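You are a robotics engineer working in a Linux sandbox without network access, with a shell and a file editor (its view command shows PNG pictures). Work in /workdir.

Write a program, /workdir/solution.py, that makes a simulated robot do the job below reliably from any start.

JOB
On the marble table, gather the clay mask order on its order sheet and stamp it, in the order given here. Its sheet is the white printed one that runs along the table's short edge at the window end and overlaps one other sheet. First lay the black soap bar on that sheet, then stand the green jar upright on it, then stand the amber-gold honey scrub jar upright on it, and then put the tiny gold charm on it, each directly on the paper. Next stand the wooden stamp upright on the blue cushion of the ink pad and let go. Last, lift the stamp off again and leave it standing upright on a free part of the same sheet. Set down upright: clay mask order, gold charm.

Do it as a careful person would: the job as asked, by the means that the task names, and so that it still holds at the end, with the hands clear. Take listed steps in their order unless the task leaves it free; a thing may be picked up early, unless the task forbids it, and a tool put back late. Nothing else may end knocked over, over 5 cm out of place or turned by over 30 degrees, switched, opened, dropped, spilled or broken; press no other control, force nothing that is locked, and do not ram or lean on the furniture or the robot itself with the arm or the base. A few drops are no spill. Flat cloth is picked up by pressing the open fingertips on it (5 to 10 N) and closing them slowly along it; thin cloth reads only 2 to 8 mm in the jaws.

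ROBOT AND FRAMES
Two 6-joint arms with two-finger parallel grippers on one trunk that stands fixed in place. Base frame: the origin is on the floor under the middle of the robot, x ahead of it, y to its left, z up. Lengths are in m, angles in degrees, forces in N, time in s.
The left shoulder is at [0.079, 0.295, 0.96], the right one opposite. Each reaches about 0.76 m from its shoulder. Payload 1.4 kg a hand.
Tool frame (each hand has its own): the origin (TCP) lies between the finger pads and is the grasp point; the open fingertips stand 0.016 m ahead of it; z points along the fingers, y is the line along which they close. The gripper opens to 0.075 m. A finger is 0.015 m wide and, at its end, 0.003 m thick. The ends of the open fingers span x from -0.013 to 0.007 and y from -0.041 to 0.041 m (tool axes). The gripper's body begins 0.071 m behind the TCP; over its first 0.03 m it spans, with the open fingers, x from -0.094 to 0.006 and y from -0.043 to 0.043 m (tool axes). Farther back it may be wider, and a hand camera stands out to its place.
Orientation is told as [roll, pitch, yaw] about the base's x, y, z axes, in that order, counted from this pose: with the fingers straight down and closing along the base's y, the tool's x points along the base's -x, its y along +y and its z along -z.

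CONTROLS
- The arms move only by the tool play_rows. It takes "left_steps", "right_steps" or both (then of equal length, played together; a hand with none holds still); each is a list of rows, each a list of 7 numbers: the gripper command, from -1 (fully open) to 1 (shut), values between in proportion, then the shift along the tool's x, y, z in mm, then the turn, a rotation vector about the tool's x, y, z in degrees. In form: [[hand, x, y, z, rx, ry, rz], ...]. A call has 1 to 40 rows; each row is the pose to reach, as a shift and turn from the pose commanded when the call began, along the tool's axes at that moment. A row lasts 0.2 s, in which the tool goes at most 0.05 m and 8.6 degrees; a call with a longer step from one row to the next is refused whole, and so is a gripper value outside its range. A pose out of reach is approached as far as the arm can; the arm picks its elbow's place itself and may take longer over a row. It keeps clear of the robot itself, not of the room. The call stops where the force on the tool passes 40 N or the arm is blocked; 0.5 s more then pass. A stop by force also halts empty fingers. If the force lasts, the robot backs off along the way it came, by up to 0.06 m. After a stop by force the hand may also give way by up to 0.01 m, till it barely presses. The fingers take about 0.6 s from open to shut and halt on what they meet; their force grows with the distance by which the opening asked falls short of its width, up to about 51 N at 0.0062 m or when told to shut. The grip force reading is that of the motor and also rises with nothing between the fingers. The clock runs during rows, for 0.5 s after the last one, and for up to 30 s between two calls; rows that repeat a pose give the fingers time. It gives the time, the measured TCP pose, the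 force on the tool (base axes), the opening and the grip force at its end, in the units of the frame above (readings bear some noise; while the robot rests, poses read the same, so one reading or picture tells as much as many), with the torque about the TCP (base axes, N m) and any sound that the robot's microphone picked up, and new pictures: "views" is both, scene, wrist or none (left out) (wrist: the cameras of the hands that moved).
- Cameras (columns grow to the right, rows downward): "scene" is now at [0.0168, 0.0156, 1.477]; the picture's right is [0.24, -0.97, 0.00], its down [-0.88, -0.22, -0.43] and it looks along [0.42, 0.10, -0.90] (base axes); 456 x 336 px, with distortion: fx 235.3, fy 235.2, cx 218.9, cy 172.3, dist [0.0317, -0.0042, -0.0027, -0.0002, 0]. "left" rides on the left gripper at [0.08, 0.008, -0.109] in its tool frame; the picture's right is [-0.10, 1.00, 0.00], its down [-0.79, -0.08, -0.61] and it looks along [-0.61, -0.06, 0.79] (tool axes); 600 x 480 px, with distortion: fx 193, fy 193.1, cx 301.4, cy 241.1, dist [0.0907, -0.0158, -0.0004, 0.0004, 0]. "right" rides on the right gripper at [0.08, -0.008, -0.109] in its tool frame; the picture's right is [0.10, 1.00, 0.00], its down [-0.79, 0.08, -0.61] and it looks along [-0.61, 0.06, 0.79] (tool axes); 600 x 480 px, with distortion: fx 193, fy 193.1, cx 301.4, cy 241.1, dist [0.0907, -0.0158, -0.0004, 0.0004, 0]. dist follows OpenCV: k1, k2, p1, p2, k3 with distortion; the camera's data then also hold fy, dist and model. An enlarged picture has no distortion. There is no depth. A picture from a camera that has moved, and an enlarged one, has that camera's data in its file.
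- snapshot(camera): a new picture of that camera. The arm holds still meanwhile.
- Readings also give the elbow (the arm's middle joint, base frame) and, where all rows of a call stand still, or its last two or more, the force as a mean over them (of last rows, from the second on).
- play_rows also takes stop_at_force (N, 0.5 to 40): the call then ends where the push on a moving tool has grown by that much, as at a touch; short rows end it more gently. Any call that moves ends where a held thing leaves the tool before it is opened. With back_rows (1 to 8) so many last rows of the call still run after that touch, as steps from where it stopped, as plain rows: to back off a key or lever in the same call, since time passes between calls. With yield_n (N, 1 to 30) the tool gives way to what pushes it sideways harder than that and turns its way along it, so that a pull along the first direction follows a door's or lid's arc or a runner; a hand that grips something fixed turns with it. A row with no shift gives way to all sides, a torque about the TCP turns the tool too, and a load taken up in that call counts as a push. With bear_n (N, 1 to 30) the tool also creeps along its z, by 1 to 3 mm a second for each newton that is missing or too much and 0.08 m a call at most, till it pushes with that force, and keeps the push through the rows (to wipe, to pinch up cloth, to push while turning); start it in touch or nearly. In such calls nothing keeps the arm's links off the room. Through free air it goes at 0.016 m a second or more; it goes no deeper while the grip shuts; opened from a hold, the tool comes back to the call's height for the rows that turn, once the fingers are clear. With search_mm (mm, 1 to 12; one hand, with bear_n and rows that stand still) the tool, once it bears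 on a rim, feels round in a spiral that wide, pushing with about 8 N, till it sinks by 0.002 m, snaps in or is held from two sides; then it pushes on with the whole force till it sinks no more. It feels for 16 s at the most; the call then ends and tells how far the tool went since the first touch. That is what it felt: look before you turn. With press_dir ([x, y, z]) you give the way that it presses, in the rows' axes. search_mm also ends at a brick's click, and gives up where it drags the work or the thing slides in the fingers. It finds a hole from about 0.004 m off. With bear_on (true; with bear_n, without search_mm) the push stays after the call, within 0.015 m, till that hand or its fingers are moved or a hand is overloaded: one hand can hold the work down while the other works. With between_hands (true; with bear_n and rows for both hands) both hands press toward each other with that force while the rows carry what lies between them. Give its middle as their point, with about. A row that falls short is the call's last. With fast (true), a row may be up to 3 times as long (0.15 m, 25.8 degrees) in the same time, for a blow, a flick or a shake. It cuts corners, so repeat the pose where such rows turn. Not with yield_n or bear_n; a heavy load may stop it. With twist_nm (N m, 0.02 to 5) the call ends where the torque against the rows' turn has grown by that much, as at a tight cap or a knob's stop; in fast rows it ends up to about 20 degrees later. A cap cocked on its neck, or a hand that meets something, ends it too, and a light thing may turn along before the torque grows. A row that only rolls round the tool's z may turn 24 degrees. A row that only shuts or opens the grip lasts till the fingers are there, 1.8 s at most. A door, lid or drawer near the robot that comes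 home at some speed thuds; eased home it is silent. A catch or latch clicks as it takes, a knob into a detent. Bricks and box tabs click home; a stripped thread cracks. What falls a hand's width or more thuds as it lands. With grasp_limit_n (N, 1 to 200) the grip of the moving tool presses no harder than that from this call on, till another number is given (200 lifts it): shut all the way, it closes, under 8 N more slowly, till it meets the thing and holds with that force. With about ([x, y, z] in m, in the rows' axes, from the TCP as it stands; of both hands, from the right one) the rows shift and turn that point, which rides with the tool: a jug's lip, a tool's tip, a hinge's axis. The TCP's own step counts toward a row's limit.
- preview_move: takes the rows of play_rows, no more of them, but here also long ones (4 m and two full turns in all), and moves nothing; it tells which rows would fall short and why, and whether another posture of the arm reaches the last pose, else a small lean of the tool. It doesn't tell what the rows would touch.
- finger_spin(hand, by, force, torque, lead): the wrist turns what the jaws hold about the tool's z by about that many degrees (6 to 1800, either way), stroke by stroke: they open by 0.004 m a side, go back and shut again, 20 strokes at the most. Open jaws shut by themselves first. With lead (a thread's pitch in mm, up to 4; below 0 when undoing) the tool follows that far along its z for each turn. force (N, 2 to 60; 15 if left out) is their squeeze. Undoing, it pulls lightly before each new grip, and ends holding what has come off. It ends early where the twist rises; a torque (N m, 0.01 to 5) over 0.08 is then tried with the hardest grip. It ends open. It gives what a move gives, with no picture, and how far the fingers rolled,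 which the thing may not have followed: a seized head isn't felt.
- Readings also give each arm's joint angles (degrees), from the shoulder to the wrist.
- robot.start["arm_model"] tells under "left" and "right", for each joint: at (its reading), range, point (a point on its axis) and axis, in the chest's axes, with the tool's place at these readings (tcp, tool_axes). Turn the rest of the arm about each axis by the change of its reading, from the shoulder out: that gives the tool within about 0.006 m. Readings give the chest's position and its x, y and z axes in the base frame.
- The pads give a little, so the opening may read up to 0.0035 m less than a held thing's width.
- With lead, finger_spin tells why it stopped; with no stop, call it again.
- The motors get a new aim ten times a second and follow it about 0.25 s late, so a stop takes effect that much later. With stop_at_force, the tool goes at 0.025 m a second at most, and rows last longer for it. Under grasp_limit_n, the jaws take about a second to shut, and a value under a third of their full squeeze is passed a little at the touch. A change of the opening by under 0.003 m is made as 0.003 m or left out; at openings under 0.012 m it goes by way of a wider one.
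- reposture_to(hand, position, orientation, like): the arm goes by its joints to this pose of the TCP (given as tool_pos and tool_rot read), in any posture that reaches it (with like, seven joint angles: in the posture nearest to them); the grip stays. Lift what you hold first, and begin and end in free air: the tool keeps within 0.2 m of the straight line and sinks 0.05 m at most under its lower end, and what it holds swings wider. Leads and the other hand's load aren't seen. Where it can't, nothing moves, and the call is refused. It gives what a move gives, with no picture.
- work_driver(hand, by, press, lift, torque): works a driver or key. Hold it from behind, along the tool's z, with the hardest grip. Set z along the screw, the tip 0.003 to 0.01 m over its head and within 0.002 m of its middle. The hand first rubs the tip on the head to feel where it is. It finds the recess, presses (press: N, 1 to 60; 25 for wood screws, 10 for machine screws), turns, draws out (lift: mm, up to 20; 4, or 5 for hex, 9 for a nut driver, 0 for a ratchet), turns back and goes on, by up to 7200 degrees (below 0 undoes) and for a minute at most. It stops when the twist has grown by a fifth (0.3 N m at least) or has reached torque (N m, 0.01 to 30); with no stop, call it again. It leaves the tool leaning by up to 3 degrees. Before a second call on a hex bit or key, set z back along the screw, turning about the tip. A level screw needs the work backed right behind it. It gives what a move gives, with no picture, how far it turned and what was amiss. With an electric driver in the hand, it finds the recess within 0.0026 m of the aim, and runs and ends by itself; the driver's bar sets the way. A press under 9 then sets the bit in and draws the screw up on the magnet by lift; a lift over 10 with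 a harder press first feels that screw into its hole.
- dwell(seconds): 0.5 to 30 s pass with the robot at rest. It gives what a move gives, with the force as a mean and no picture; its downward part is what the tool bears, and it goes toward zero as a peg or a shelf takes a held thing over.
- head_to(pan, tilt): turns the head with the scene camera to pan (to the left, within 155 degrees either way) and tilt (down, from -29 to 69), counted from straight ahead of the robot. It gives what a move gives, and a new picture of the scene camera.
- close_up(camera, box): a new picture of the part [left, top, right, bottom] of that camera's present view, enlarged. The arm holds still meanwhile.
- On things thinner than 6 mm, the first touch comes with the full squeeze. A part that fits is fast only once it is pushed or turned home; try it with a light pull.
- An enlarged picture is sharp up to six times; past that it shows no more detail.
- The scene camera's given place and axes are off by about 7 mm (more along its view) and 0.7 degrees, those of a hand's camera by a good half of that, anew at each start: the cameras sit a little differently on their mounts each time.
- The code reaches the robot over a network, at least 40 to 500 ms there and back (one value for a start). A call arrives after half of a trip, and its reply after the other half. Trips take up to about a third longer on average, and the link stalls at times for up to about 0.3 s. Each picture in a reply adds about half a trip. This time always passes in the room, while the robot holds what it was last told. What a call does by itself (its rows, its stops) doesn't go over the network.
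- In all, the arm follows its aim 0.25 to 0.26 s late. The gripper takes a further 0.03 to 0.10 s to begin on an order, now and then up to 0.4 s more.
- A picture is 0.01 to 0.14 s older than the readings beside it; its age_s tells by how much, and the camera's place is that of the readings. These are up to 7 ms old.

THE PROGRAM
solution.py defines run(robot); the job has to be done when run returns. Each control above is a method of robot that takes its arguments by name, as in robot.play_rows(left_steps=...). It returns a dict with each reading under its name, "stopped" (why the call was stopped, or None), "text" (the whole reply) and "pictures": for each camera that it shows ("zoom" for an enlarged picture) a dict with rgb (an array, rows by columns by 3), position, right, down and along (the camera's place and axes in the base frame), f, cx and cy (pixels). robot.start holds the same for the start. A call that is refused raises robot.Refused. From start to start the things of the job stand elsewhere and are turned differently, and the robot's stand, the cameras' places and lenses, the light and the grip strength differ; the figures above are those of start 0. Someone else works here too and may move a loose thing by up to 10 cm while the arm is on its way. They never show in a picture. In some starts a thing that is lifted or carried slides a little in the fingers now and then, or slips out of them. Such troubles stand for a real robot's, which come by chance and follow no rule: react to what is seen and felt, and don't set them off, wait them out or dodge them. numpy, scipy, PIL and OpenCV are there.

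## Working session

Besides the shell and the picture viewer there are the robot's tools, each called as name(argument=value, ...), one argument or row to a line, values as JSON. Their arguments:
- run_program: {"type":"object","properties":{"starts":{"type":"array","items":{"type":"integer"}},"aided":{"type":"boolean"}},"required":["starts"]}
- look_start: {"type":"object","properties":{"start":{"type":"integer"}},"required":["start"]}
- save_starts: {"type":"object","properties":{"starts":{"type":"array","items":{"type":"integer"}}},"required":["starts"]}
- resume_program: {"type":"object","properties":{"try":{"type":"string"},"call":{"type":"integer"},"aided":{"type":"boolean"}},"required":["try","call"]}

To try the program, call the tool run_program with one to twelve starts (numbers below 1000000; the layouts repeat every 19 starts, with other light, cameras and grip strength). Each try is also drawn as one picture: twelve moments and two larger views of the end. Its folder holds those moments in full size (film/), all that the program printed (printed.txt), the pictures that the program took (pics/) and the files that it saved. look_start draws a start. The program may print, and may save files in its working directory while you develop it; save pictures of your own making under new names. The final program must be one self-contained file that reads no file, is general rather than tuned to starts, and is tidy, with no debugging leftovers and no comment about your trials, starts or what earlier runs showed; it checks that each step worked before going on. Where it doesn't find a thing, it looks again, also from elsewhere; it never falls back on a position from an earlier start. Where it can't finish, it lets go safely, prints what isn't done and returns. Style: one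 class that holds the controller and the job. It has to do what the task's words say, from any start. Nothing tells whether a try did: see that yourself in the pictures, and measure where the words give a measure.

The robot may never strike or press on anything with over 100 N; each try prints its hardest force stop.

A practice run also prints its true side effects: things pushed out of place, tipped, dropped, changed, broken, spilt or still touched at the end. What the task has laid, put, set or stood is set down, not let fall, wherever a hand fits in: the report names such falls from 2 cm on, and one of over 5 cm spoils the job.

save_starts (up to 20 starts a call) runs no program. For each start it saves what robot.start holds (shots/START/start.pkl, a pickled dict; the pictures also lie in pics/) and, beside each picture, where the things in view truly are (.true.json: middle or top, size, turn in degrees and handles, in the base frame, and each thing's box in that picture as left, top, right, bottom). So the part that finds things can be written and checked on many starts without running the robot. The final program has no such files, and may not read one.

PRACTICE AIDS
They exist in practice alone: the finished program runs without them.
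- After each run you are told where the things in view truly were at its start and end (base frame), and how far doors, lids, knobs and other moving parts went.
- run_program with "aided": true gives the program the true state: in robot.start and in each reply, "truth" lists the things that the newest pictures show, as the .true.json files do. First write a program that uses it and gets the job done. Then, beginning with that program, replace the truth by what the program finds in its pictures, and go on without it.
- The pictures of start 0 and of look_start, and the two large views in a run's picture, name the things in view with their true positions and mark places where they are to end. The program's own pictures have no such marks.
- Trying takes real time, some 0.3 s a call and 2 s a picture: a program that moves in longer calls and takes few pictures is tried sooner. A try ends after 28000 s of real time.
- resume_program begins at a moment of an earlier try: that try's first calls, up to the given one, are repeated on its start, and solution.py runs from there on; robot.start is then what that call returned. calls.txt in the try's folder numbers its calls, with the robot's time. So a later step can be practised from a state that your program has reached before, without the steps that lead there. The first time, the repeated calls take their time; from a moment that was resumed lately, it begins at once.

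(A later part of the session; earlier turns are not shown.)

run_program(
  starts=[29,37,32,30,33,22,26,20],
  aided=true,
)

```text
start 29: the program ran to its end; ended at 473 s after 254 calls; force stops 0; side effects: soap bar tipped; picture: runs/038_start29/film.png
truly, at the start (base frame, m): soap bar middle [0.676, -0.276, 0.772], turned -176.0 degrees; clay mask order sheet middle [0.563, 0.021, 0.76], its own corners [[0.536, 0.201, 0.76], [0.385, 0.055, 0.76], [0.591, -0.159, 0.76], [0.742, -0.013, 0.76]], 100% lying open; clay mask jar middle [0.46, -0.092, 0.784], turned -135.0 degrees; scrub jar middle [0.396, -0.028, 0.786], turned -135.0 degrees; rubber stamp middle [0.46, 0.199, 0.798], turned -129.0 degrees; ink pad top [0.268, 0.114, 0.774], turned -98.0 degrees; ink pad middle [0.304, 0.109, 0.768], turned -98.0 degrees; jar lid middle [0.396, -0.028, 0.809], turned -135.0 degrees; jar lid middle [0.46, -0.092, 0.805], turned -135.0 degrees; jar lid middle [0.456, 0.336, 0.807], turned -120.0 degrees; cream jar middle [0.456, 0.336, 0.785], turned -120.0 degrees
truly, at the end (base frame, m): soap bar middle [0.518, -0.014, 0.788], turned -120.0 degrees; clay mask order sheet middle [0.547, 0.025, 0.76], its own corners [[0.537, 0.206, 0.76], [0.373, 0.076, 0.76], [0.557, -0.157, 0.76], [0.722, -0.027, 0.76]], 100% lying open; clay mask jar middle [0.46, -0.092, 0.784], turned -135.0 degrees; scrub jar middle [0.393, -0.034, 0.786], turned -130.0 degrees; rubber stamp middle [0.46, 0.199, 0.798], turned -129.0 degrees; ink pad top [0.268, 0.114, 0.774], turned -98.0 degrees; jar lid middle [0.46, -0.092, 0.805], turned -135.0 degrees; jar lid middle [0.393, -0.034, 0.809], turned -130.0 degrees; bath salts order sheet middle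 [0.714, 0.09, 0.76], its own corners [[0.68, -0.089, 0.76], [0.894, 0.117, 0.76], [0.749, 0.268, 0.76], [0.535, 0.062, 0.76]], 100% lying open; ink pad middle [0.304, 0.109, 0.768], turned -98.0 degrees; jar lid middle [0.456, 0.336, 0.807], turned -120.0 degrees; cream jar middle [0.456, 0.336, 0.785], turned -120.0 degrees; placemat middle [0.692, 0.329, 0.762], its own corners [[0.608, 0.551, 0.762], [0.544, 0.325, 0.762], [0.62, 0.102, 0.763], [0.817, 0.323, 0.762]], 100% lying open; packed mailer middle [0.855, -0.196, 0.782], turned -135.0 degrees
31

start 37: the program ran to its end; ended at 54 s after 29 calls; force stops 0; side effects: none; picture: runs/038_start37/film.png
truly, at the start (base frame, m): soap bar middle [0.528, -0.204, 0.772], turned -104.0 degrees; clay mask order sheet middle [0.663, 0.016, 0.76], its own corners [[0.771, 0.163, 0.76], [0.561, 0.167, 0.76], [0.555, -0.13, 0.76], [0.765, -0.134, 0.76]], 100% lying open; clay mask jar middle [0.51, 0.01, 0.784], turned 180.0 degrees; scrub jar middle [0.51, 0.1, 0.786], turned 180.0 degrees; small gold charm middle [0.546, -0.103, 0.769], turned -133.0 degrees; rubber stamp middle [0.661, 0.315, 0.798], turned 21.0 degrees; ink pad top [0.5, 0.292, 0.774], turned -89.0 degrees; jar lid middle [0.51, 0.1, 0.809], turned 180.0 degrees; ink pad middle [0.536, 0.293, 0.768], turned -89.0 degrees; jar lid middle [0.51, 0.01, 0.805], turned 180.0 degrees
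truly, at the end (base frame, m): soap bar middle [0.528, -0.204, 0.772], turned -104.0 degrees; clay mask order sheet middle [0.663, 0.016, 0.76], its own corners [[0.771, 0.163, 0.76], [0.561, 0.167, 0.76], [0.555, -0.13, 0.76], [0.765, -0.134, 0.76]], 100% lying open; clay mask jar middle [0.51, 0.01, 0.784], turned 180.0 degrees; scrub jar middle [0.51, 0.1, 0.786], turned 180.0 degrees; small gold charm middle [0.546, -0.103, 0.769], turned -133.0 degrees; rubber stamp middle [0.661, 0.315, 0.798], turned 21.0 degrees; ink pad top [0.5, 0.292, 0.774], turned -89.0 degrees; ink pad middle [0.536, 0.293, 0.768], turned -89.0 degrees
RuntimeError('no place')
RuntimeError('no place')
RuntimeError('no place')
0

start 32: the program ran to its end; ended at 342 s after 154 calls; force stops 0; side effects: soap bar tipped; soap bar was dropped, not set down; soap bar was let fall 5 cm into its place; picture: runs/038_start32/film.png
truly, at the start (base frame, m): soap bar middle [0.638, -0.256, 0.772], turned -93.0 degrees; clay mask order sheet middle [0.563, 0.021, 0.76], its own corners [[0.536, 0.201, 0.76], [0.385, 0.055, 0.76], [0.591, -0.159, 0.76], [0.742, -0.013, 0.76]], 100% lying open; clay mask jar middle [0.46, -0.092, 0.784], turned -135.0 degrees; scrub jar middle [0.396, -0.028, 0.786], turned -135.0 degrees; small gold charm middle [0.542, -0.151, 0.769], turned 60.0 degrees; rubber stamp middle [0.432, 0.158, 0.798], turned -120.0 degrees; ink pad top [0.32, 0.086, 0.774], turned 50.0 degrees; ink pad middle [0.292, 0.109, 0.768], turned 50.0 degrees; jar lid middle [0.396, -0.028, 0.809], turned -135.0 degrees; jar lid middle [0.456, 0.336, 0.807], turned -120.0 degrees; jar lid middle [0.46, -0.092, 0.805], turned -135.0 degrees; cream jar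 middle [0.456, 0.336, 0.785], turned -120.0 degrees
truly, at the end (base frame, m): soap bar middle [0.509, 0.001, 0.788], turned -13.0 degrees; clay mask order sheet middle [0.543, 0.032, 0.76], its own corners [[0.505, 0.21, 0.76], [0.363, 0.055, 0.76], [0.581, -0.146, 0.76], [0.723, 0.009, 0.76]], 100% lying open; clay mask jar middle [0.46, -0.092, 0.784], turned -135.0 degrees; scrub jar middle [0.396, -0.028, 0.786], turned -135.0 degrees; small gold charm middle [0.542, -0.151, 0.769], turned 60.0 degrees; rubber stamp middle [0.432, 0.158, 0.798], turned -120.0 degrees; ink pad top [0.32, 0.086, 0.774], turned 50.0 degrees; jar lid middle [0.396, -0.028, 0.809], turned -135.0 degrees; jar lid middle [0.46, -0.092, 0.805], turned -135.0 degrees; ink pad middle [0.292, 0.109, 0.768], turned 50.0 degrees; bath salts order sheet middle [0.714, 0.09, 0.76], its own corners [[0.68, -0.089, 0.76], [0.894, 0.117, 0.76], [0.749, 0.268, 0.76], [0.534, 0.063, 0.76]], 100% lying open; jar lid middle [0.456, 0.336, 0.807], turned -120.0 degrees; cream jar middle [0.456, 0.336, 0.785], turned -120.0 degrees; placemat middle [0.692, 0.329, 0.762], its own corners [[0.608, 0.551, 0.762], [0.544, 0.325, 0.762], [0.62, 0.102, 0.763], [0.817, 0.323, 0.762]], 100% lying open; packed mailer middle [0.855, -0.196, 0.782], turned -135.0 degrees
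RuntimeError('the right arm stopped: stopped in row 1 (right
15

start 30: the program ran to its end; ended at 57 s after 29 calls; force stops 0; side effects: none; picture: runs/038_start30/film.png
truly, at the start (base frame, m): soap bar middle [0.536, -0.241, 0.772], turned 91.0 degrees; clay mask order sheet middle [0.663, 0.016, 0.76], its own corners [[0.771, 0.163, 0.76], [0.561, 0.167, 0.76], [0.555, -0.13, 0.76], [0.765, -0.134, 0.76]], 100% lying open; clay mask jar middle [0.51, 0.01, 0.784], turned 180.0 degrees; scrub jar middle [0.51, 0.1, 0.786], turned 180.0 degrees; small gold charm middle [0.538, -0.113, 0.769], turned 99.0 degrees; rubber stamp middle [0.661, 0.266, 0.798], turned -63.0 degrees; ink pad top [0.502, 0.305, 0.774], turned -76.0 degrees; jar lid middle [0.51, 0.1, 0.809], turned 180.0 degrees; jar lid middle [0.51, 0.01, 0.805], turned 180.0 degrees; ink pad middle [0.537, 0.314, 0.768], turned -76.0 degrees
truly, at the end (base frame, m): soap bar middle [0.536, -0.241, 0.772], turned 91.0 degrees; clay mask order sheet middle [0.663, 0.016, 0.76], its own corners [[0.771, 0.163, 0.76], [0.561, 0.167, 0.76], [0.555, -0.13, 0.76], [0.765, -0.134, 0.76]], 100% lying open; clay mask jar middle [0.51, 0.01, 0.784], turned 180.0 degrees; scrub jar middle [0.51, 0.1, 0.786], turned 180.0 degrees; small gold charm middle [0.538, -0.113, 0.769], turned 99.0 degrees; rubber stamp middle [0.661, 0.266, 0.798], turned -63.0 degrees; ink pad top [0.502, 0.305, 0.774], turned -76.0 degrees; ink pad middle [0.537, 0.314, 0.768], turned -76.0 degrees
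RuntimeError('no place')
RuntimeError('no place')
RuntimeError('no place')
0

start 33: the program ran to its end; ended at 239 s after 135 calls; force stops 0; side effects: soap bar tipped; soap bar was let fall 3 cm into its place; picture: runs/038_start33/film.png
truly, at the start (base frame, m): soap bar middle [0.69, -0.313, 0.772], turned 134.0 degrees; clay mask order sheet middle [0.599, -0.014, 0.76], its own corners [[0.571, 0.165, 0.76], [0.42, 0.02, 0.76], [0.626, -0.194, 0.76], [0.777, -0.048, 0.76]], 100% lying open; clay mask jar middle [0.495, -0.127, 0.784], turned -135.0 degrees; scrub jar middle [0.431, -0.064, 0.786], turned -135.0 degrees; rubber stamp middle [0.416, 0.25, 0.798], turned 125.0 degrees; ink pad top [0.244, 0.153, 0.774], turned -105.0 degrees; ink pad middle [0.279, 0.144, 0.768], turned -105.0 degrees; jar lid middle [0.431, -0.064, 0.809], turned -135.0 degrees; jar lid middle [0.491, 0.301, 0.807], turned -120.0 degrees; cream jar middle [0.491, 0.301, 0.785], turned -120.0 degrees; jar lid middle [0.495, -0.127, 0.805], turned -135.0 degrees
truly, at the end (base frame, m): soap bar middle [0.519, -0.03, 0.788], turned -93.0 degrees; clay mask order sheet middle [0.598, -0.015, 0.76], its own corners [[0.571, 0.165, 0.76], [0.419, 0.02, 0.76], [0.625, -0.194, 0.76], [0.776, -0.049, 0.76]], 100% lying open; clay mask jar middle [0.494, -0.132, 0.784], turned -142.0 degrees; scrub jar middle [0.439, -0.076, 0.786], turned -166.0 degrees; small gold charm middle [0.701, -0.18, 0.769], turned 96.0 degrees; rubber stamp middle [0.416, 0.25, 0.798], turned 125.0 degrees; ink pad top [0.244, 0.153, 0.774], turned -105.0 degrees; jar lid middle [0.494, -0.132, 0.805], turned -142.0 degrees; jar lid middle [0.439, -0.076, 0.809],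 turned -166.0 degrees; bath salts order sheet middle [0.75, 0.054, 0.76], its own corners [[0.716, -0.124, 0.76], [0.93, 0.082, 0.76], [0.784, 0.233, 0.76], [0.57, 0.027, 0.76]], 100% lying open; ink pad middle [0.279, 0.144, 0.768], turned -105.0 degrees; jar lid middle [0.491, 0.301, 0.807], turned -120.0 degrees; cream jar middle [0.491, 0.301, 0.785], turned -120.0 degrees; placemat middle [0.727, 0.293, 0.762], its own corners [[0.643, 0.516, 0.762], [0.579, 0.289, 0.762], [0.655, 0.067, 0.763], [0.852, 0.288, 0.762]], 100% lying open; packed mailer middle [0.89, -0.231, 0.782], turned -135.0 degrees
RuntimeError('the right arm stopped: stopped in row 5 (right
9

start 22: the program ran to its end; ended at 150 s after 78 calls; force stops 0; side effects: none; picture: runs/038_start22/film.png
truly, at the start (base frame, m): soap bar middle [0.72, -0.178, 0.772], turned 8.0 degrees; clay mask order sheet middle [0.634, 0.092, 0.76], its own corners [[0.607, 0.271, 0.76], [0.455, 0.126, 0.76], [0.662, -0.088, 0.76], [0.813, 0.058, 0.76]], 100% lying open; clay mask jar middle [0.53, -0.021, 0.784], turned -135.0 degrees; scrub jar middle [0.467, 0.042, 0.786], turned -135.0 degrees; rubber stamp middle [0.449, 0.303, 0.798], turned 62.0 degrees; ink pad top [0.371, 0.23, 0.774], turned -145.0 degrees; ink pad middle [0.392, 0.201, 0.768], turned -145.0 degrees; jar lid middle [0.467, 0.042, 0.809], turned -135.0 degrees; jar lid middle [0.53, -0.021, 0.805], turned -135.0 degrees; jar lid middle [0.527, 0.407, 0.807], turned -120.0 degrees; cream jar middle [0.527, 0.407, 0.785], turned -120.0 degrees
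truly, at the end (base frame, m): soap bar middle [0.701, 0.006, 0.772], turned 47.0 degrees; clay mask order sheet middle [0.632, 0.093, 0.76], its own corners [[0.612, 0.274, 0.76], [0.455, 0.135, 0.76], [0.651, -0.088, 0.76], [0.809, 0.051, 0.76]], 100% lying open; clay mask jar middle [0.53, -0.021, 0.784], turned -135.0 degrees; scrub jar middle [0.467, 0.042, 0.786], turned -135.0 degrees; small gold charm middle [0.629, -0.113, 0.769], turned -108.0 degrees; rubber stamp middle [0.449, 0.303, 0.798], turned 62.0 degrees; ink pad top [0.371, 0.23, 0.774], turned -145.0 degrees; jar lid middle [0.527, 0.407, 0.807], turned -120.0 degrees; cream jar middle [0.527, 0.407, 0.785], turned -120.0 degrees; ink pad middle [0.392, 0.201, 0.768], turned -145.0 degrees
RuntimeError("the fingers don't get round the soap")
RuntimeError('the right arm stopped: stopped in row 2 (right
nogrip
2

start 26: the program ran to its end; ended at 47 s after 29 calls; force stops 0; side effects: none; picture: runs/038_start26/film.png
truly, at the start (base frame, m): soap bar middle [0.506, -0.24, 0.772], turned -39.0 degrees; clay mask order sheet middle [0.663, 0.016, 0.76], its own corners [[0.771, 0.163, 0.76], [0.561, 0.167, 0.76], [0.555, -0.13, 0.76], [0.765, -0.134, 0.76]], 100% lying open; clay mask jar middle [0.51, 0.01, 0.784], turned 180.0 degrees; scrub jar middle [0.51, 0.1, 0.786], turned 180.0 degrees; small gold charm middle [0.514, -0.124, 0.769], turned 69.0 degrees; rubber stamp middle [0.663, 0.288, 0.798], turned -142.0 degrees; ink pad top [0.519, 0.244, 0.774], turned -10.0 degrees; jar lid middle [0.51, 0.1, 0.809], turned -180.0 degrees; jar lid middle [0.51, 0.01, 0.805], turned 180.0 degrees; ink pad middle [0.525, 0.28, 0.768], turned -10.0 degrees
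truly, at the end (base frame, m): soap bar middle [0.506, -0.24, 0.772], turned -39.0 degrees; clay mask order sheet middle [0.663, 0.016, 0.76], its own corners [[0.771, 0.163, 0.76], [0.561, 0.167, 0.76], [0.555, -0.13, 0.76], [0.765, -0.134, 0.76]], 100% lying open; clay mask jar middle [0.51, 0.01, 0.784], turned 180.0 degrees; scrub jar middle [0.51, 0.1, 0.786], turned 180.0 degrees; small gold charm middle [0.514, -0.124, 0.769], turned 69.0 degrees; rubber stamp middle [0.663, 0.288, 0.798], turned -142.0 degrees; ink pad top [0.519, 0.244, 0.774], turned -10.0 degrees
RuntimeError('no place')
RuntimeError('no place')
RuntimeError('no place')
0

start 20: the program ran to its end; ended at 215 s after 117 calls; force stops 0; side effects: soap bar tipped; picture: runs/038_start20/film.png
truly, at the start (base frame, m): soap bar middle [0.74, -0.298, 0.772], turned -162.0 degrees; clay mask order sheet middle [0.634, 0.021, 0.76], its own corners [[0.607, 0.201, 0.76], [0.455, 0.055, 0.76], [0.662, -0.159, 0.76], [0.813, -0.013, 0.76]], 100% lying open; clay mask jar middle [0.53, -0.092, 0.784], turned -135.0 degrees; scrub jar middle [0.467, -0.028, 0.786], turned -135.0 degrees; rubber stamp middle [0.494, 0.236, 0.798], turned 134.0 degrees; ink pad top [0.351, 0.147, 0.774], turned -87.0 degrees; ink pad middle [0.387, 0.149, 0.768], turned -87.0 degrees; jar lid middle [0.467, -0.028, 0.809], turned -135.0 degrees; jar lid middle [0.527, 0.336, 0.807], turned -120.0 degrees; cream jar middle [0.527, 0.336, 0.785], turned -120.0 degrees; jar lid middle [0.53, -0.092, 0.805], turned -135.0 degrees
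truly, at the end (base frame, m): soap bar middle [0.537, 0.048, 0.8], turned 47.0 degrees; clay mask order sheet middle [0.616, 0.031, 0.76], its own corners [[0.609, 0.212, 0.76], [0.442, 0.084, 0.76], [0.624, -0.151, 0.76], [0.79, -0.023, 0.76]], 100% lying open; scrub jar middle [0.467, -0.028, 0.786], turned -135.0 degrees; rubber stamp middle [0.494, 0.236, 0.798], turned 134.0 degrees; ink pad top [0.351, 0.147, 0.774], turned -87.0 degrees; jar lid middle [0.467, -0.028, 0.809], turned -135.0 degrees; ink pad middle [0.387, 0.149, 0.768], turned -87.0 degrees; bath salts order sheet middle [0.78, 0.088, 0.76], its own corners [[0.736, -0.089, 0.76], [0.961, 0.106, 0.76], [0.823, 0.265, 0.76], [0.599, 0.07, 0.76]], 100% lying open; jar lid middle [0.527, 0.336, 0.807], turned -120.0 degrees; cream jar middle [0.527, 0.336, 0.785], turned -120.0 degrees; placemat middle [0.762, 0.329, 0.762], its own corners [[0.679, 0.551, 0.762], [0.615, 0.325, 0.762], [0.69, 0.102, 0.763], [0.887, 0.323, 0.762]], 100% lying open
11
```

```bash
cd /workdir; wc -l src/*.py; cat src/60_job.py
```

```text
   74 src/10_head.py
  102 src/20_shapes.py
  244 src/30_vision.py
  171 src/40_find.py
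  116 src/45_hand.py
  180 src/50_plan.py
  498 src/60_job.py
 1385 total


# ---------------------------------------------------------------- the controller and the job

STEPS = (("soap", "order sheet"), ("green jar", "order sheet"), ("amber jar", "order sheet"),
         ("charm", "order sheet"), ("stamp", "ink pad"), ("stamp", "order sheet"))
INKING = STEPS[4]
THINGS = ("ink pad", *JARS, "soap", "stamp", "charm")
PARKING = {"left": ([0.22, 0.5, 1.0], 0.8), "right": ([0.22, -0.5, 1.0], -0.8)}
ATTEMPTS = 5


class MaskOrder:
    """Drives the two arms through the steps. A setback is raised as RuntimeError, and the step is tried anew."""

    def __init__(self, robot):
        self.robot, self.reading = robot, robot.start
        self.arms = [self.new_arm(side) for side in SHOULDERS]
        self.table, self.mat, self.sheets = None, None, []
        self.things, self.last_seen, self.clutter = {}, {}, []
        self.head_fix = Record(pos=np.zeros(3), rot=np.eye(3))
        self.done = []
        self.random = np.random.default_rng(0)

    # ------------------------------------------------------------ moving

    def call(self, control, **arguments):
        reply = getattr(self.robot, control)(**arguments)
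        self.reading = {**self.reading, **reply}
        return reply

    def new_arm(self, side):
        joints, tool = self.read_joints(side), self.read_tool(side)
        camera = view_of(self.reading["pictures"][side])
        return Record(side=side, command=tool, target=joints, sense=np.zeros(6), bias=np.zeros(6),
                      opening=FULL_OPENING, held=None,
                      errors=np.zeros(15), doubt=np.diag(ERROR_SPREAD ** 2), seen_at=joints,
                      mount=Record(pos=to_local(tool, camera.pos), rot=tool.rot.T @ camera.rot))

    def read_tool(self, side):
        rot = Rotation.from_euler("xyz", self.reading[f"{side}_tool_rot"], degrees=True).as_matrix()
        return Record(pos=np.array(self.reading[f"{side}_tool_pos"]), rot=rot @ FINGERS_DOWN)

    def read_joints(self, side):
        """The six joints, counted as in LINKS and made to agree with the finer reading of the TCP."""
        angles, sign = np.radians(self.reading[f"{side}_joint angles"]), -1 if side == "left" else 1
        joints = (angles[[0, 1, 3, 4, 5, 6]] - [0, 0, 0, 0, np.pi / 2, 0]) * [sign, 1, 1, 1, sign, sign]
        rates = error_rates(side, joints, np.zeros(15))[3:, :6]
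        missing = self.read_tool(side).pos - tool_pose(side, joints).pos
        return joints + rates.T @ np.linalg.solve(rates @ rates.T + 0.002 * np.eye(3), missing)

    def tool(self, arm):
        """Where the tool truly is, as far as is known."""
        return tool_pose(arm.side, self.read_joints(arm.side), arm.errors)

    def play(self, arm, path, **options):
        """Take the joints along a path; each is commanded ahead of it by what its friction holds back."""
        for first in range(0, len(path), 40):
            rows, start = [], arm.command
            for joints in path[first:first + 40]:
                arm.sense = np.clip(arm.sense + (joints - arm.target) / 0.001, -1, 1)
                arm.target = joints
                reach = np.linalg.norm((arm.command.pos - SHOULDERS[arm.side])[:2])
                aim = joints + arm.bias + arm.sense * (FRICTION[0] + (reach - 0.5) * FRICTION[1])
                arm.command = tool_pose(arm.side, aim)
                spin, shift = twist_between(start, arm.command).reshape(2, 3) @ start.rot
                rows.append(np.hstack([1 - 2 * arm.opening / FULL_OPENING, 1000 * shift, np.degrees(spin)]).tolist())
            try:
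                trouble = self.call("play_rows", **{f"{arm.side}_steps": rows}, **options)["stopped"]
            except self.robot.Refused as refusal:
                trouble = refusal
            if trouble:
                arm.command, arm.target = self.read_tool(arm.side), self.read_joints(arm.side)
                arm.sense, arm.bias = np.zeros((2, 6))
                raise RuntimeError(f"the {arm.side} arm stopped: {trouble}")

    def follow(self, arm, waypoints, step=0.024, **options):
        """Go through joint waypoints at so many metres a row, easing in and out."""
        waypoints = np.vstack([arm.target, waypoints])
        fine = np.vstack([np.linspace(a, b, 8, endpoint=False) for a, b in zip(waypoints, waypoints[1:])] + [waypoints[-1]])
        poses = tool_pose(arm.side, fine)
        spins = Rotation.from_matrix(poses.rot[1:] @ poses.rot[:-1].transpose(0, 2, 1)).magnitude()
        rows = np.cumsum(np.append(0, np.maximum(np.linalg.norm(np.diff(poses.pos, axis=0), axis=1) / step, spins / 0.085)))
        count = int(rows[-1]) + 3
        paces = np.minimum(np.minimum(np.arange(count) + 1, count - np.arange(count)) / 2.5, 1.0)
        marks = np.cumsum(paces) / paces.sum() * rows[-1]
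        self.play(arm, np.transpose([np.interp(marks, rows, column) for column in fine.T]), **options)

    def line_to(self, arm, pos, rot, step=0.012, **options):
        """Go straight to a pose."""
        start = tool_pose(arm.side, arm.target, arm.errors)
        shares = np.linspace(0, 1, 7)[1:, None]
        self.follow(arm, joints_for(arm.side, start.pos + shares * (pos - start.pos),
                                    turn(shares * turn_between(start.rot, rot)) @ start.rot, arm.errors), step, **options)

    def descend(self, arm, pos, rot, heights):
        """Sink toward a pose by stages in free air, making up at each for what the arm lagged at the last."""
        for height in heights:
            joints = self.read_joints(arm.side)
            arm.bias, arm.target = np.clip(arm.bias + arm.target - joints, -0.03, 0.03), joints
            self.line_to(arm, pos + height * UP, rot, 0.008)

    def press(self, arm, pos, rot, depth):
        """Aim below a pose, and a little back, so that the soft arm presses down without skidding forward."""
        self.line_to(arm, pos - depth * (UP + 0.9 * rot[:, 2] * [1, 1, 0]), rot, 0.004)

    def touch_down(self, arm, pos, rot):
        """Sink to a pose and on, till what lies below holds the hand back; gives how far below it aims then."""
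        self.descend(arm, pos, rot, [0.016, 0.008])
        self.line_to(arm, pos, rot, 0.004)
        for depth in (0.007, 0.012, 0.018):
            self.press(arm, pos, rot, depth)
            self.note("touch", arm, pos, depth)
            if self.tool(arm).pos[2] > pos[2] - depth + 0.004:
                break
        return depth

    def travel(self, arm, pos, rot, balls):
        """Rise no higher than it takes to pass everything even with a sagging arm, and cross to above a pose."""
        start, obstacles = tool_pose(arm.side, arm.target, arm.errors), self.obstacles(self.things)
        ends = [(start.pos, start.rot), (pos, rot)]
        for level in np.arange(0.025, 0.2, 0.008):
            raised = [p + max(level - height_of(placed(balls, p, r)), 0) * UP for p, r in ends]
            path = np.linspace(*[joints_for(arm.side, p, r, arm.errors) for p, (_, r) in zip(raised, ends)], 30)
            swept = tool_pose(arm.side, path, arm.errors)
            swept = placed(balls, swept.pos - 0.008 * UP, swept.rot)
            if min(clearance(swept, obstacles).min(), height_of(swept).min()) > 0.012:
                break
        if raised[0][2] > start.pos[2] + 0.001:
            self.line_to(arm, raised[0], start.rot)
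            if self.tool(arm).pos[2] < raised[0][2] - 0.006:
                self.descend(arm, raised[0], start.rot, [0.0])
        self.follow(arm, path[-1:], 0.016 if arm.held else 0.024)

    def set_opening(self, arm, opening, **options):
        arm.opening = opening
        self.play(arm, [arm.target] * 3, **options)
        return self.reading[f"{arm.side}_opening"]

    def park(self, arm):
        pos, heading = PARKING[arm.side]
        joints = joints_for(arm.side, np.array(pos), leaning(heading, 0.0))
        if np.abs(joints - arm.target).max() > 0.02:
            self.follow(arm, [joints])

    # ------------------------------------------------------------ seeing

    def flat_things(self):
        return [self.table] + self.sheets + ([self.mat] if self.mat else [])

    def picture(self, camera, box=None):
        if box is None:
            return view_of(self.call("snapshot", camera=camera)["pictures"][camera])
        return view_of(self.call("close_up", camera=camera, box=box)["pictures"]["zoom"])

    def close_ups(self, camera, view, spots, radius):
        """Enlarged pictures that reach so far to the sides of some spots."""
        size, views = np.array(view.blind.shape[::-1]), []
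        for spot in spots:
            half = np.minimum(radius * view.focal[0] / np.linalg.norm(spot - view.pos) / size[0], 0.5) * size
            middle = np.clip(project(view, spot), half, size - half)
            views.append(self.picture(camera, np.round(np.append(middle - half, middle + half)).astype(int).tolist()))
        return views

    def head_top_view(self, whole):
        """The near end of the table as the head sees it, enlarged and stitched."""
        views = [whole] + self.close_ups("scene", whole, to_world(self.table, grid([0.3], [0.0], [0.0])), 0.55)
        views += self.close_ups("scene", whole, to_world(self.table, grid([0.13], [-0.28, 0.0, 0.28], [0.0])), 0.24)
        top = top_view([carried(self.head_fix, view) for view in views], 0.00125)
        read_colours(top)
        return top

    def find_workplace(self):
        """Find the table and the sheets, and correct the head camera's tilt and height by their known sizes."""
        for pan, tilt in ((0, 52), (20, 48), (-20, 48), (0, 40), (50, 50), (-50, 50)):
            whole = view_of(self.call("head_to", pan=pan, tilt=tilt)["pictures"]["scene"])
            rough = top_view([whole], 0.003)
            read_colours(rough)
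            self.table = find_table(rough)
            top = self.head_top_view(whole)
            self.table = find_table(top)
            self.sheets = find_sheets(top, self.table)
            if not self.sheets:
                continue
            nominal = Record(pos=top.pos, rot=top.rot)
            freedoms = [freedom(top, np.array([0.012, 0.012, 0, 0, 0, 0.012]))]
            freedoms += [freedom(thing, SLIDING) for thing in self.flat_things()]
            fit = fit_edges(top, self.flat_things(), freedoms, (24, 16, 12, 8, 6, 4, 3, 3))
            if min(fit.support.values()) > 0.35:
                self.head_fix = motion_between(nominal, top)
                self.mat = find_mat(top, self.table)
                return top
        raise RuntimeError("the table with the order sheet is not to be seen")

    def map_things(self, top):
        """Find the things and whatever else is in the way."""
        self.last_seen.update(self.things)
        self.things = {}
        for name in THINGS:
            thing = find_thing(name, top, self.table, list(self.things.values()), self.last_seen.get(name))
            if thing is not None:
                self.things[name] = thing
        things = list(self.things.values())
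        fit = fit_edges(top, self.flat_things() + things, [freedom(thing, SLIDING) for thing in self.sheets + things])
        if fit.support["order sheet"] < 0.35:
            self.sheets = find_sheets(top, self.table) or self.sheets
            fit_edges(top, self.flat_things() + things, [freedom(sheet, SLIDING) for sheet in self.sheets])
        self.clutter = find_clutter(top, self.table, [TRUNK] + things + self.flat_things()[3:])
        self.note("map", None, fit, None)

    def look(self, arm, view=None):
        """Learn where a hand truly is by matching the map to its camera's picture."""
        view = view or self.picture(arm.side)
        joints = self.read_joints(arm.side)
        drift = np.diag(ERROR_DRIFT ** 2) * min(np.abs(joints - arm.seen_at).sum() + 0.1, 1.5)
        arm.seen_at, tool = joints, self.tool(arm)
        view.pos, view.rot = to_world(tool, arm.mount.pos), tool.rot @ arm.mount.rot
        mask_hand(view, tool, self.reading[f"{arm.side}_opening"])
        if arm.held:
            view.blind |= silhouette(view, [carried(tool, arm.held)], 8)
        rates = error_rates(arm.side, joints, arm.errors)
        fit = self.match(view, tool, rates, arm.doubt + drift)
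        if fit.share < 0.72:
            wider = self.match(view, tool, rates, arm.doubt + np.diag((4 * ERROR_DRIFT) ** 2))
            fit = wider if wider.share > fit.share + 0.03 else fit
        if fit.matched:
            arm.errors, arm.doubt = arm.errors + fit.correction, fit.doubt
        return fit

    def match(self, view, tool, rates, doubt):
        """Fit a hand camera to the map, and tell what that says about the arm's errors and their covariance."""
        root = np.linalg.cholesky(rates @ doubt @ rates.T)
        camera, things = Record(**vars(view)), [Record(**vars(thing)) for thing in self.things.values()]
        scene, free = self.flat_things() + things, freedom(camera, root, tool.pos)
        search_edges(camera, scene, [free], [b for b in (14, 10, 7, 5, 3.5, 2.5) if b < 3 + 250 * np.linalg.norm(root[:3])])
        fit = fit_edges(camera, scene, [free] + [freedom(thing, SLIDING / 6) for thing in things])
        gain = doubt @ rates.T @ np.linalg.inv(root.T)
        fit.correction, fit.doubt = gain @ free.amount, doubt - gain @ (np.eye(6) - fit.covariance[:6, :6]) @ gain.T
        fit.view, fit.things, fit.matched = camera, {thing.name: thing for thing in things}, fit.share > 0.55
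        fit.twist = root @ free.amount
        return fit

    def check_view(self, arm, name, lenient):
        """Look whether everything, and one thing above all, is still where the map has it; refine that one."""
        fit = self.look(arm)
        self.note("look", arm, fit, name)
        for other in [name] + ([] if lenient else list(self.things)):
            points = 4 if other == name and name in self.things else 40
            if fit.points[other] >= points and fit.support[other] < (0.55 if other == name and not lenient else 0.3):
                raise RuntimeError(f"the {other} is not where it was")
        if not fit.matched and not lenient:
            raise RuntimeError(f"the {arm.side} hand's view doesn't agree with the map")
        if name in self.things:
            self.things[name] = fit.things[name]

    def calibrate(self, arm):
        """Look at the sheet from several places, to learn the camera's mount and the arm's errors."""
        ahead = self.sheets[0].pos - SHOULDERS[arm.side]
        lightness, shift, matches = 0.0, None, 0
        for attempt in range(9):
            bearing = np.arctan2(ahead[1], ahead[0])
            aside, reach, heading, tilt = ((0.0, 0.42, 0.0, 0.1), (0.2, 0.5, -0.5, 0.4), (-0.2, 0.48, 0.5, 0.3))[attempt % 3]
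            pos = SHOULDERS[arm.side] + turn_about(2, bearing + aside) @ [reach, 0, 0.01 * attempt - 0.03]
            self.follow(arm, [joints_for(arm.side, pos, leaning(bearing + heading, tilt))])
            view = self.picture(arm.side)
            if shift is None:
                lightness = np.maximum(lightness, view.rgb.mean(-1))
                shift = fingertip_shift(lightness, Record(**{**vars(view), **vars(arm.mount)}))
                if shift is None:
                    continue
                arm.mount.pos = arm.mount.pos - shift
            matches += self.look(arm, view).matched
            if matches == 3:
                return self.park(arm)
        raise RuntimeError(f"the {arm.side} hand's camera doesn't recognise the table")

    def inspect(self, spot):
        """A top view round a spot by the nearer hand's camera, and that camera's own view; or None."""
        arm = min(self.arms, key=lambda arm: np.linalg.norm(spot - SHOULDERS[arm.side]))
        ahead = (spot - SHOULDERS[arm.side])[:2]
        pos = on_table(SHOULDERS[arm.side][:2] + unit(ahead) * np.clip(np.linalg.norm(ahead), 0.25, 0.48), 0.17)
        for other in self.arms:
            if other is not arm:
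                self.park(other)
        self.follow(arm, [joints_for(arm.side, pos, leaning(np.arctan2(ahead[1], ahead[0]), 0.15), arm.errors)])
        fit = self.look(arm)
        top = top_view([fit.view], 0.00125)
        cells = pixel_on_table(top, np.dstack(np.meshgrid(*[np.arange(n) for n in top.blind.shape[::-1]])))
        top.blind |= np.linalg.norm((cells - top.pos)[..., :2], axis=-1) > 0.35
        covered = silhouette(top, self.flat_things()[1:] + list(self.things.values()), 4)
        bare = (table_margin(self.table, cells) > 0) & (covered == 0)
        if not fit.matched or (bare & (top.blind == 0)).sum() < 2000:
            return None
        read_colours(top, bare)
        return top, fit.view

    def search(self, name):
        """Look for a thing with the hand cameras: where it was or seems to be, then all over the table's end."""
        clues = [thing for thing in (self.last_seen.get(name), self.things.pop(name, None)) if thing]
        sweep = to_world(self.table, grid([0.1, 0.28], [-0.4, -0.2, 0.0, 0.2, 0.4], [0.0]))
        for top, view in filter(None, map(self.inspect, [clue.pos for clue in clues] + list(sweep))):
            others = list(self.things.values())
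            thing = find_thing(name, top, self.table, others, self.last_seen.get(name))
            self.note("search", None, top, thing)
            if thing and fit_edges(view, others + [thing], [freedom(thing, SLIDING)]).support[name] > 0.5:
                self.things[name] = thing
                break
        for arm in self.arms:
            self.park(arm)

    def survey(self):
        """Map the table anew from the head, and check with the hands on what is missing or seems to have moved."""
        expected = dict(self.things)
        self.map_things(self.head_top_view(self.picture("scene")))
        for name in THINGS:
            found, before = self.things.get(name), expected.get(name)
            if name != "cream jar" and (not found or before and np.linalg.norm(found.pos - before.pos) > 0.02):
                self.search(name)

    # ------------------------------------------------------------ the job

    def obstacles(self, things):
        return [TRUNK] + self.clutter + list(things.values())

    def surface(self, name):
        """A surface to set things on, and the flat things that cover parts of it."""
        return (self.sheets[0], self.flat_things()[2:]) if name == "order sheet" else (self.things[name], [])

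    def plan(self, steps):
        """The way to do the first of some steps that leaves most room for the others."""
        things, names, choices = dict(self.things), [], []
        for name, onto in steps:
            found = []
            if name in things and (onto in self.things or onto == "order sheet"):
                thing = things.pop(name)
                for arm in self.arms:
                    grips = grips_on(thing, arm, self.obstacles(things), self.random)
                    if len(grips.cost):
                        found.append(transfers(thing, arm, grips, *self.surface(onto), self.obstacles(things), self.random))
            if any(len(ways.cost) for ways in found):
                ways = Record(**{key: np.concatenate([vars(ways)[key] for ways in found]) for key in vars(found[0])})
                names.append(name)
                choices.append(subset(ways, ways.cost < ways.cost.min() + 15))
                if onto == "ink pad":
                    things[name] = set_down_as(name, subset(ways, ways.cost.argmin()))
            elif not names:
                return None
        return best_first_way(names, choices)

    def approach(self, arm, name, way, lenient):
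        """Bring the open fingers round a thing, looking on the way whether it is still where it was."""
        grip, thing = GRIPS[name], self.things[name]
        offset, rot = way.grip_pos - thing.pos, way.grip_rot
        arm.opening, hand = grip.opening, hand_balls(grip.opening)
        self.travel(arm, way.grip_pos + (TRAVEL_HEIGHT - height_of(placed(hand, way.grip_pos, rot))) * UP, rot, hand)
        self.check_view(arm, name, lenient)
        top = max(to_world(thing, part.corners)[:, 2].max() for part in thing.solids) - TABLE_Z
        hover = top + 0.015 - height_of(placed(hand[hand[:, 3] == 0], way.grip_pos, rot))
        for slack in (1.0, 1.0, 1.3, 1.6):
            self.descend(arm, self.things[name].pos + offset, rot, [hover])
            self.check_view(arm, name, lenient)
            if grip.floor:
                self.descend(arm, self.things[name].pos + offset, rot, [0.009, 0.001])
            else:
                self.touch_down(arm, self.things[name].pos + offset, rot)
            self.check_view(arm, name, True)
            self.note("at", arm, self.things[name].pos + offset, name)
            if np.linalg.norm(self.tool(arm).pos - self.things[name].pos - offset) < slack * grip.tolerance:
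                return
        raise RuntimeError(f"the fingers don't get round the {name}")

    def grasp(self, arm, name, way):
        grip = GRIPS[name]
        width = self.set_opening(arm, 0.0, grasp_limit_n=grip.force)
        self.note("grip", arm, way.grip_pos, name)
        if not 0.7 * grip.width < width + 0.002 < grip.width + 0.014:
            raise RuntimeError(f"the fingers shut to {1000 * width:.0f} mm on the {name}")
        arm.taken_at, self.last_seen[name] = self.tool(arm), self.things.pop(name)
        arm.held = Record(**vars(self.last_seen[name]))
        arm.held.pos, arm.held.rot = to_local(arm.taken_at, arm.held.pos), way.rot.T @ turn_about(2, way.yaw)

    def carry(self, arm, pos, rot):
        """Bring the held thing to above a pose of the tool."""
        load = placed(balls_of(arm.held), arm.held.pos, arm.held.rot)
        self.travel(arm, pos, rot, np.vstack([hand_balls(GRIPS[arm.held.name].width), load]))

    def set_down(self, arm, pos, rot):
        """Lower the held thing till it stands, stop pressing and let go. The soap first settles flat in a slack grip."""
        name = arm.held.name
        depth = self.touch_down(arm, pos, rot)
        self.note("down", arm, pos, name)
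        thing = carried(self.tool(arm), arm.held)
        thing.pos[2], thing.rot = (pos + rot @ arm.held.pos)[2], turn_about(2, yaw_of(thing.rot))
        self.things[name], arm.held = thing, None
        if name == "soap":
            self.set_opening(arm, 0.0, grasp_limit_n=1)
            self.press(arm, pos, rot, depth + 0.006)
            self.set_opening(arm, self.call("dwell", seconds=10.0)[f"{arm.side}_opening"] + 0.005)
        arm.target = self.read_joints(arm.side)
        width = self.set_opening(arm, arm.opening)
        for opening in (width + 0.003, width + 0.008, GRIPS[name].opening):
            self.set_opening(arm, min(opening, FULL_OPENING))
        self.note("open", arm, pos, name)

    def put(self, arm, onto, way, lenient):
        """Carry the held thing to its place, look whether that is still free, and set it down."""
        place = to_local(self.surface(onto)[0], way.place)
        self.carry(arm, way.pos, way.rot)
        self.check_view(arm, onto, lenient)
        self.set_down(arm, to_world(self.surface(onto)[0], place) - way.rot @ arm.held.pos, way.rot)

    def withdraw(self, arm):
        """Put back what the hand still holds, rise straight up out of the things, and park."""
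        if arm.opening == 0:
            width = self.call("dwell", seconds=1.0)[f"{arm.side}_opening"]
            if arm.held and width > GRIPS[arm.held.name].width / 3:
                self.carry(arm, arm.taken_at.pos, arm.taken_at.rot)
                self.look(arm)
                self.set_down(arm, arm.taken_at.pos, arm.taken_at.rot)
            else:
                arm.held = None
                self.set_opening(arm, min(width + 0.025, FULL_OPENING))
        tool = self.tool(arm)
        rise = TRAVEL_HEIGHT - height_of(placed(hand_balls(arm.opening), tool.pos, tool.rot))
        if rise > 0.005:
            self.line_to(arm, tool.pos + rise * UP, tool.rot)
        self.park(arm)

    def clear_hands(self, tries=3):
        try:
            for arm in self.arms:
                self.withdraw(arm)
        except RuntimeError as setback:
            print(f"Setback: {setback}.")
            if tries == 1:
                raise
            self.clear_hands(tries - 1)

    def stands_on(self, name, onto):
        if name not in self.things or (onto != "order sheet" and onto not in self.things):
            return False
        thing = self.things[name]
        return room_on(*self.surface(onto), to_world(thing, balls_of(thing)[:, :3])) > -0.004

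    def steps_left(self):
        return [step for step in STEPS if step not in self.done]

    def try_step(self, lenient):
        """Do the next step; tells whether it went through."""
        name, onto = self.steps_left()[0]
        try:
            way = self.plan(self.steps_left())
            if way is None:
                raise RuntimeError(f"there is no way to bring the {name} to the {onto}")
            arm = next(arm for arm in self.arms if arm.side == way.side)
            self.note("plan", arm, way, name)
            self.approach(arm, name, way, lenient)
            self.grasp(arm, name, way)
            self.put(arm, onto, way, lenient)
        except RuntimeError as setback:
            print(f"Setback: {setback}.")
            self.note("text", None, setback, None)
            return False
        return True

    def note(self, *what):
        pass

    def work(self):
        """Take the steps in order. One counts as done once it is seen to be, and while it stays so."""
        self.clear_hands()
        self.map_things(self.find_workplace())
        for arm in self.arms:
            self.calibrate(arm)
        if len(self.things) < len(THINGS):
            self.survey()
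        tried = []
        while self.steps_left() and tried.count(self.steps_left()[0]) < ATTEMPTS:
            step = self.steps_left()[0]
            went_through = self.try_step(lenient=tried.count(step) > 1)
            tried.append(step)
            self.clear_hands()
            self.survey()
            self.done = [other for other in self.done if other == INKING or self.stands_on(*other)]
            if went_through and self.stands_on(*step):
                self.done.append(step)

    def run(self):
        try:
            self.work()
        except RuntimeError as failure:
            print(f"Giving up: {failure}.")
        for name, onto in self.steps_left():
            print(f"Not done: the {name} onto the {onto}.")


def run(robot):
    MaskOrder(robot).run()
```

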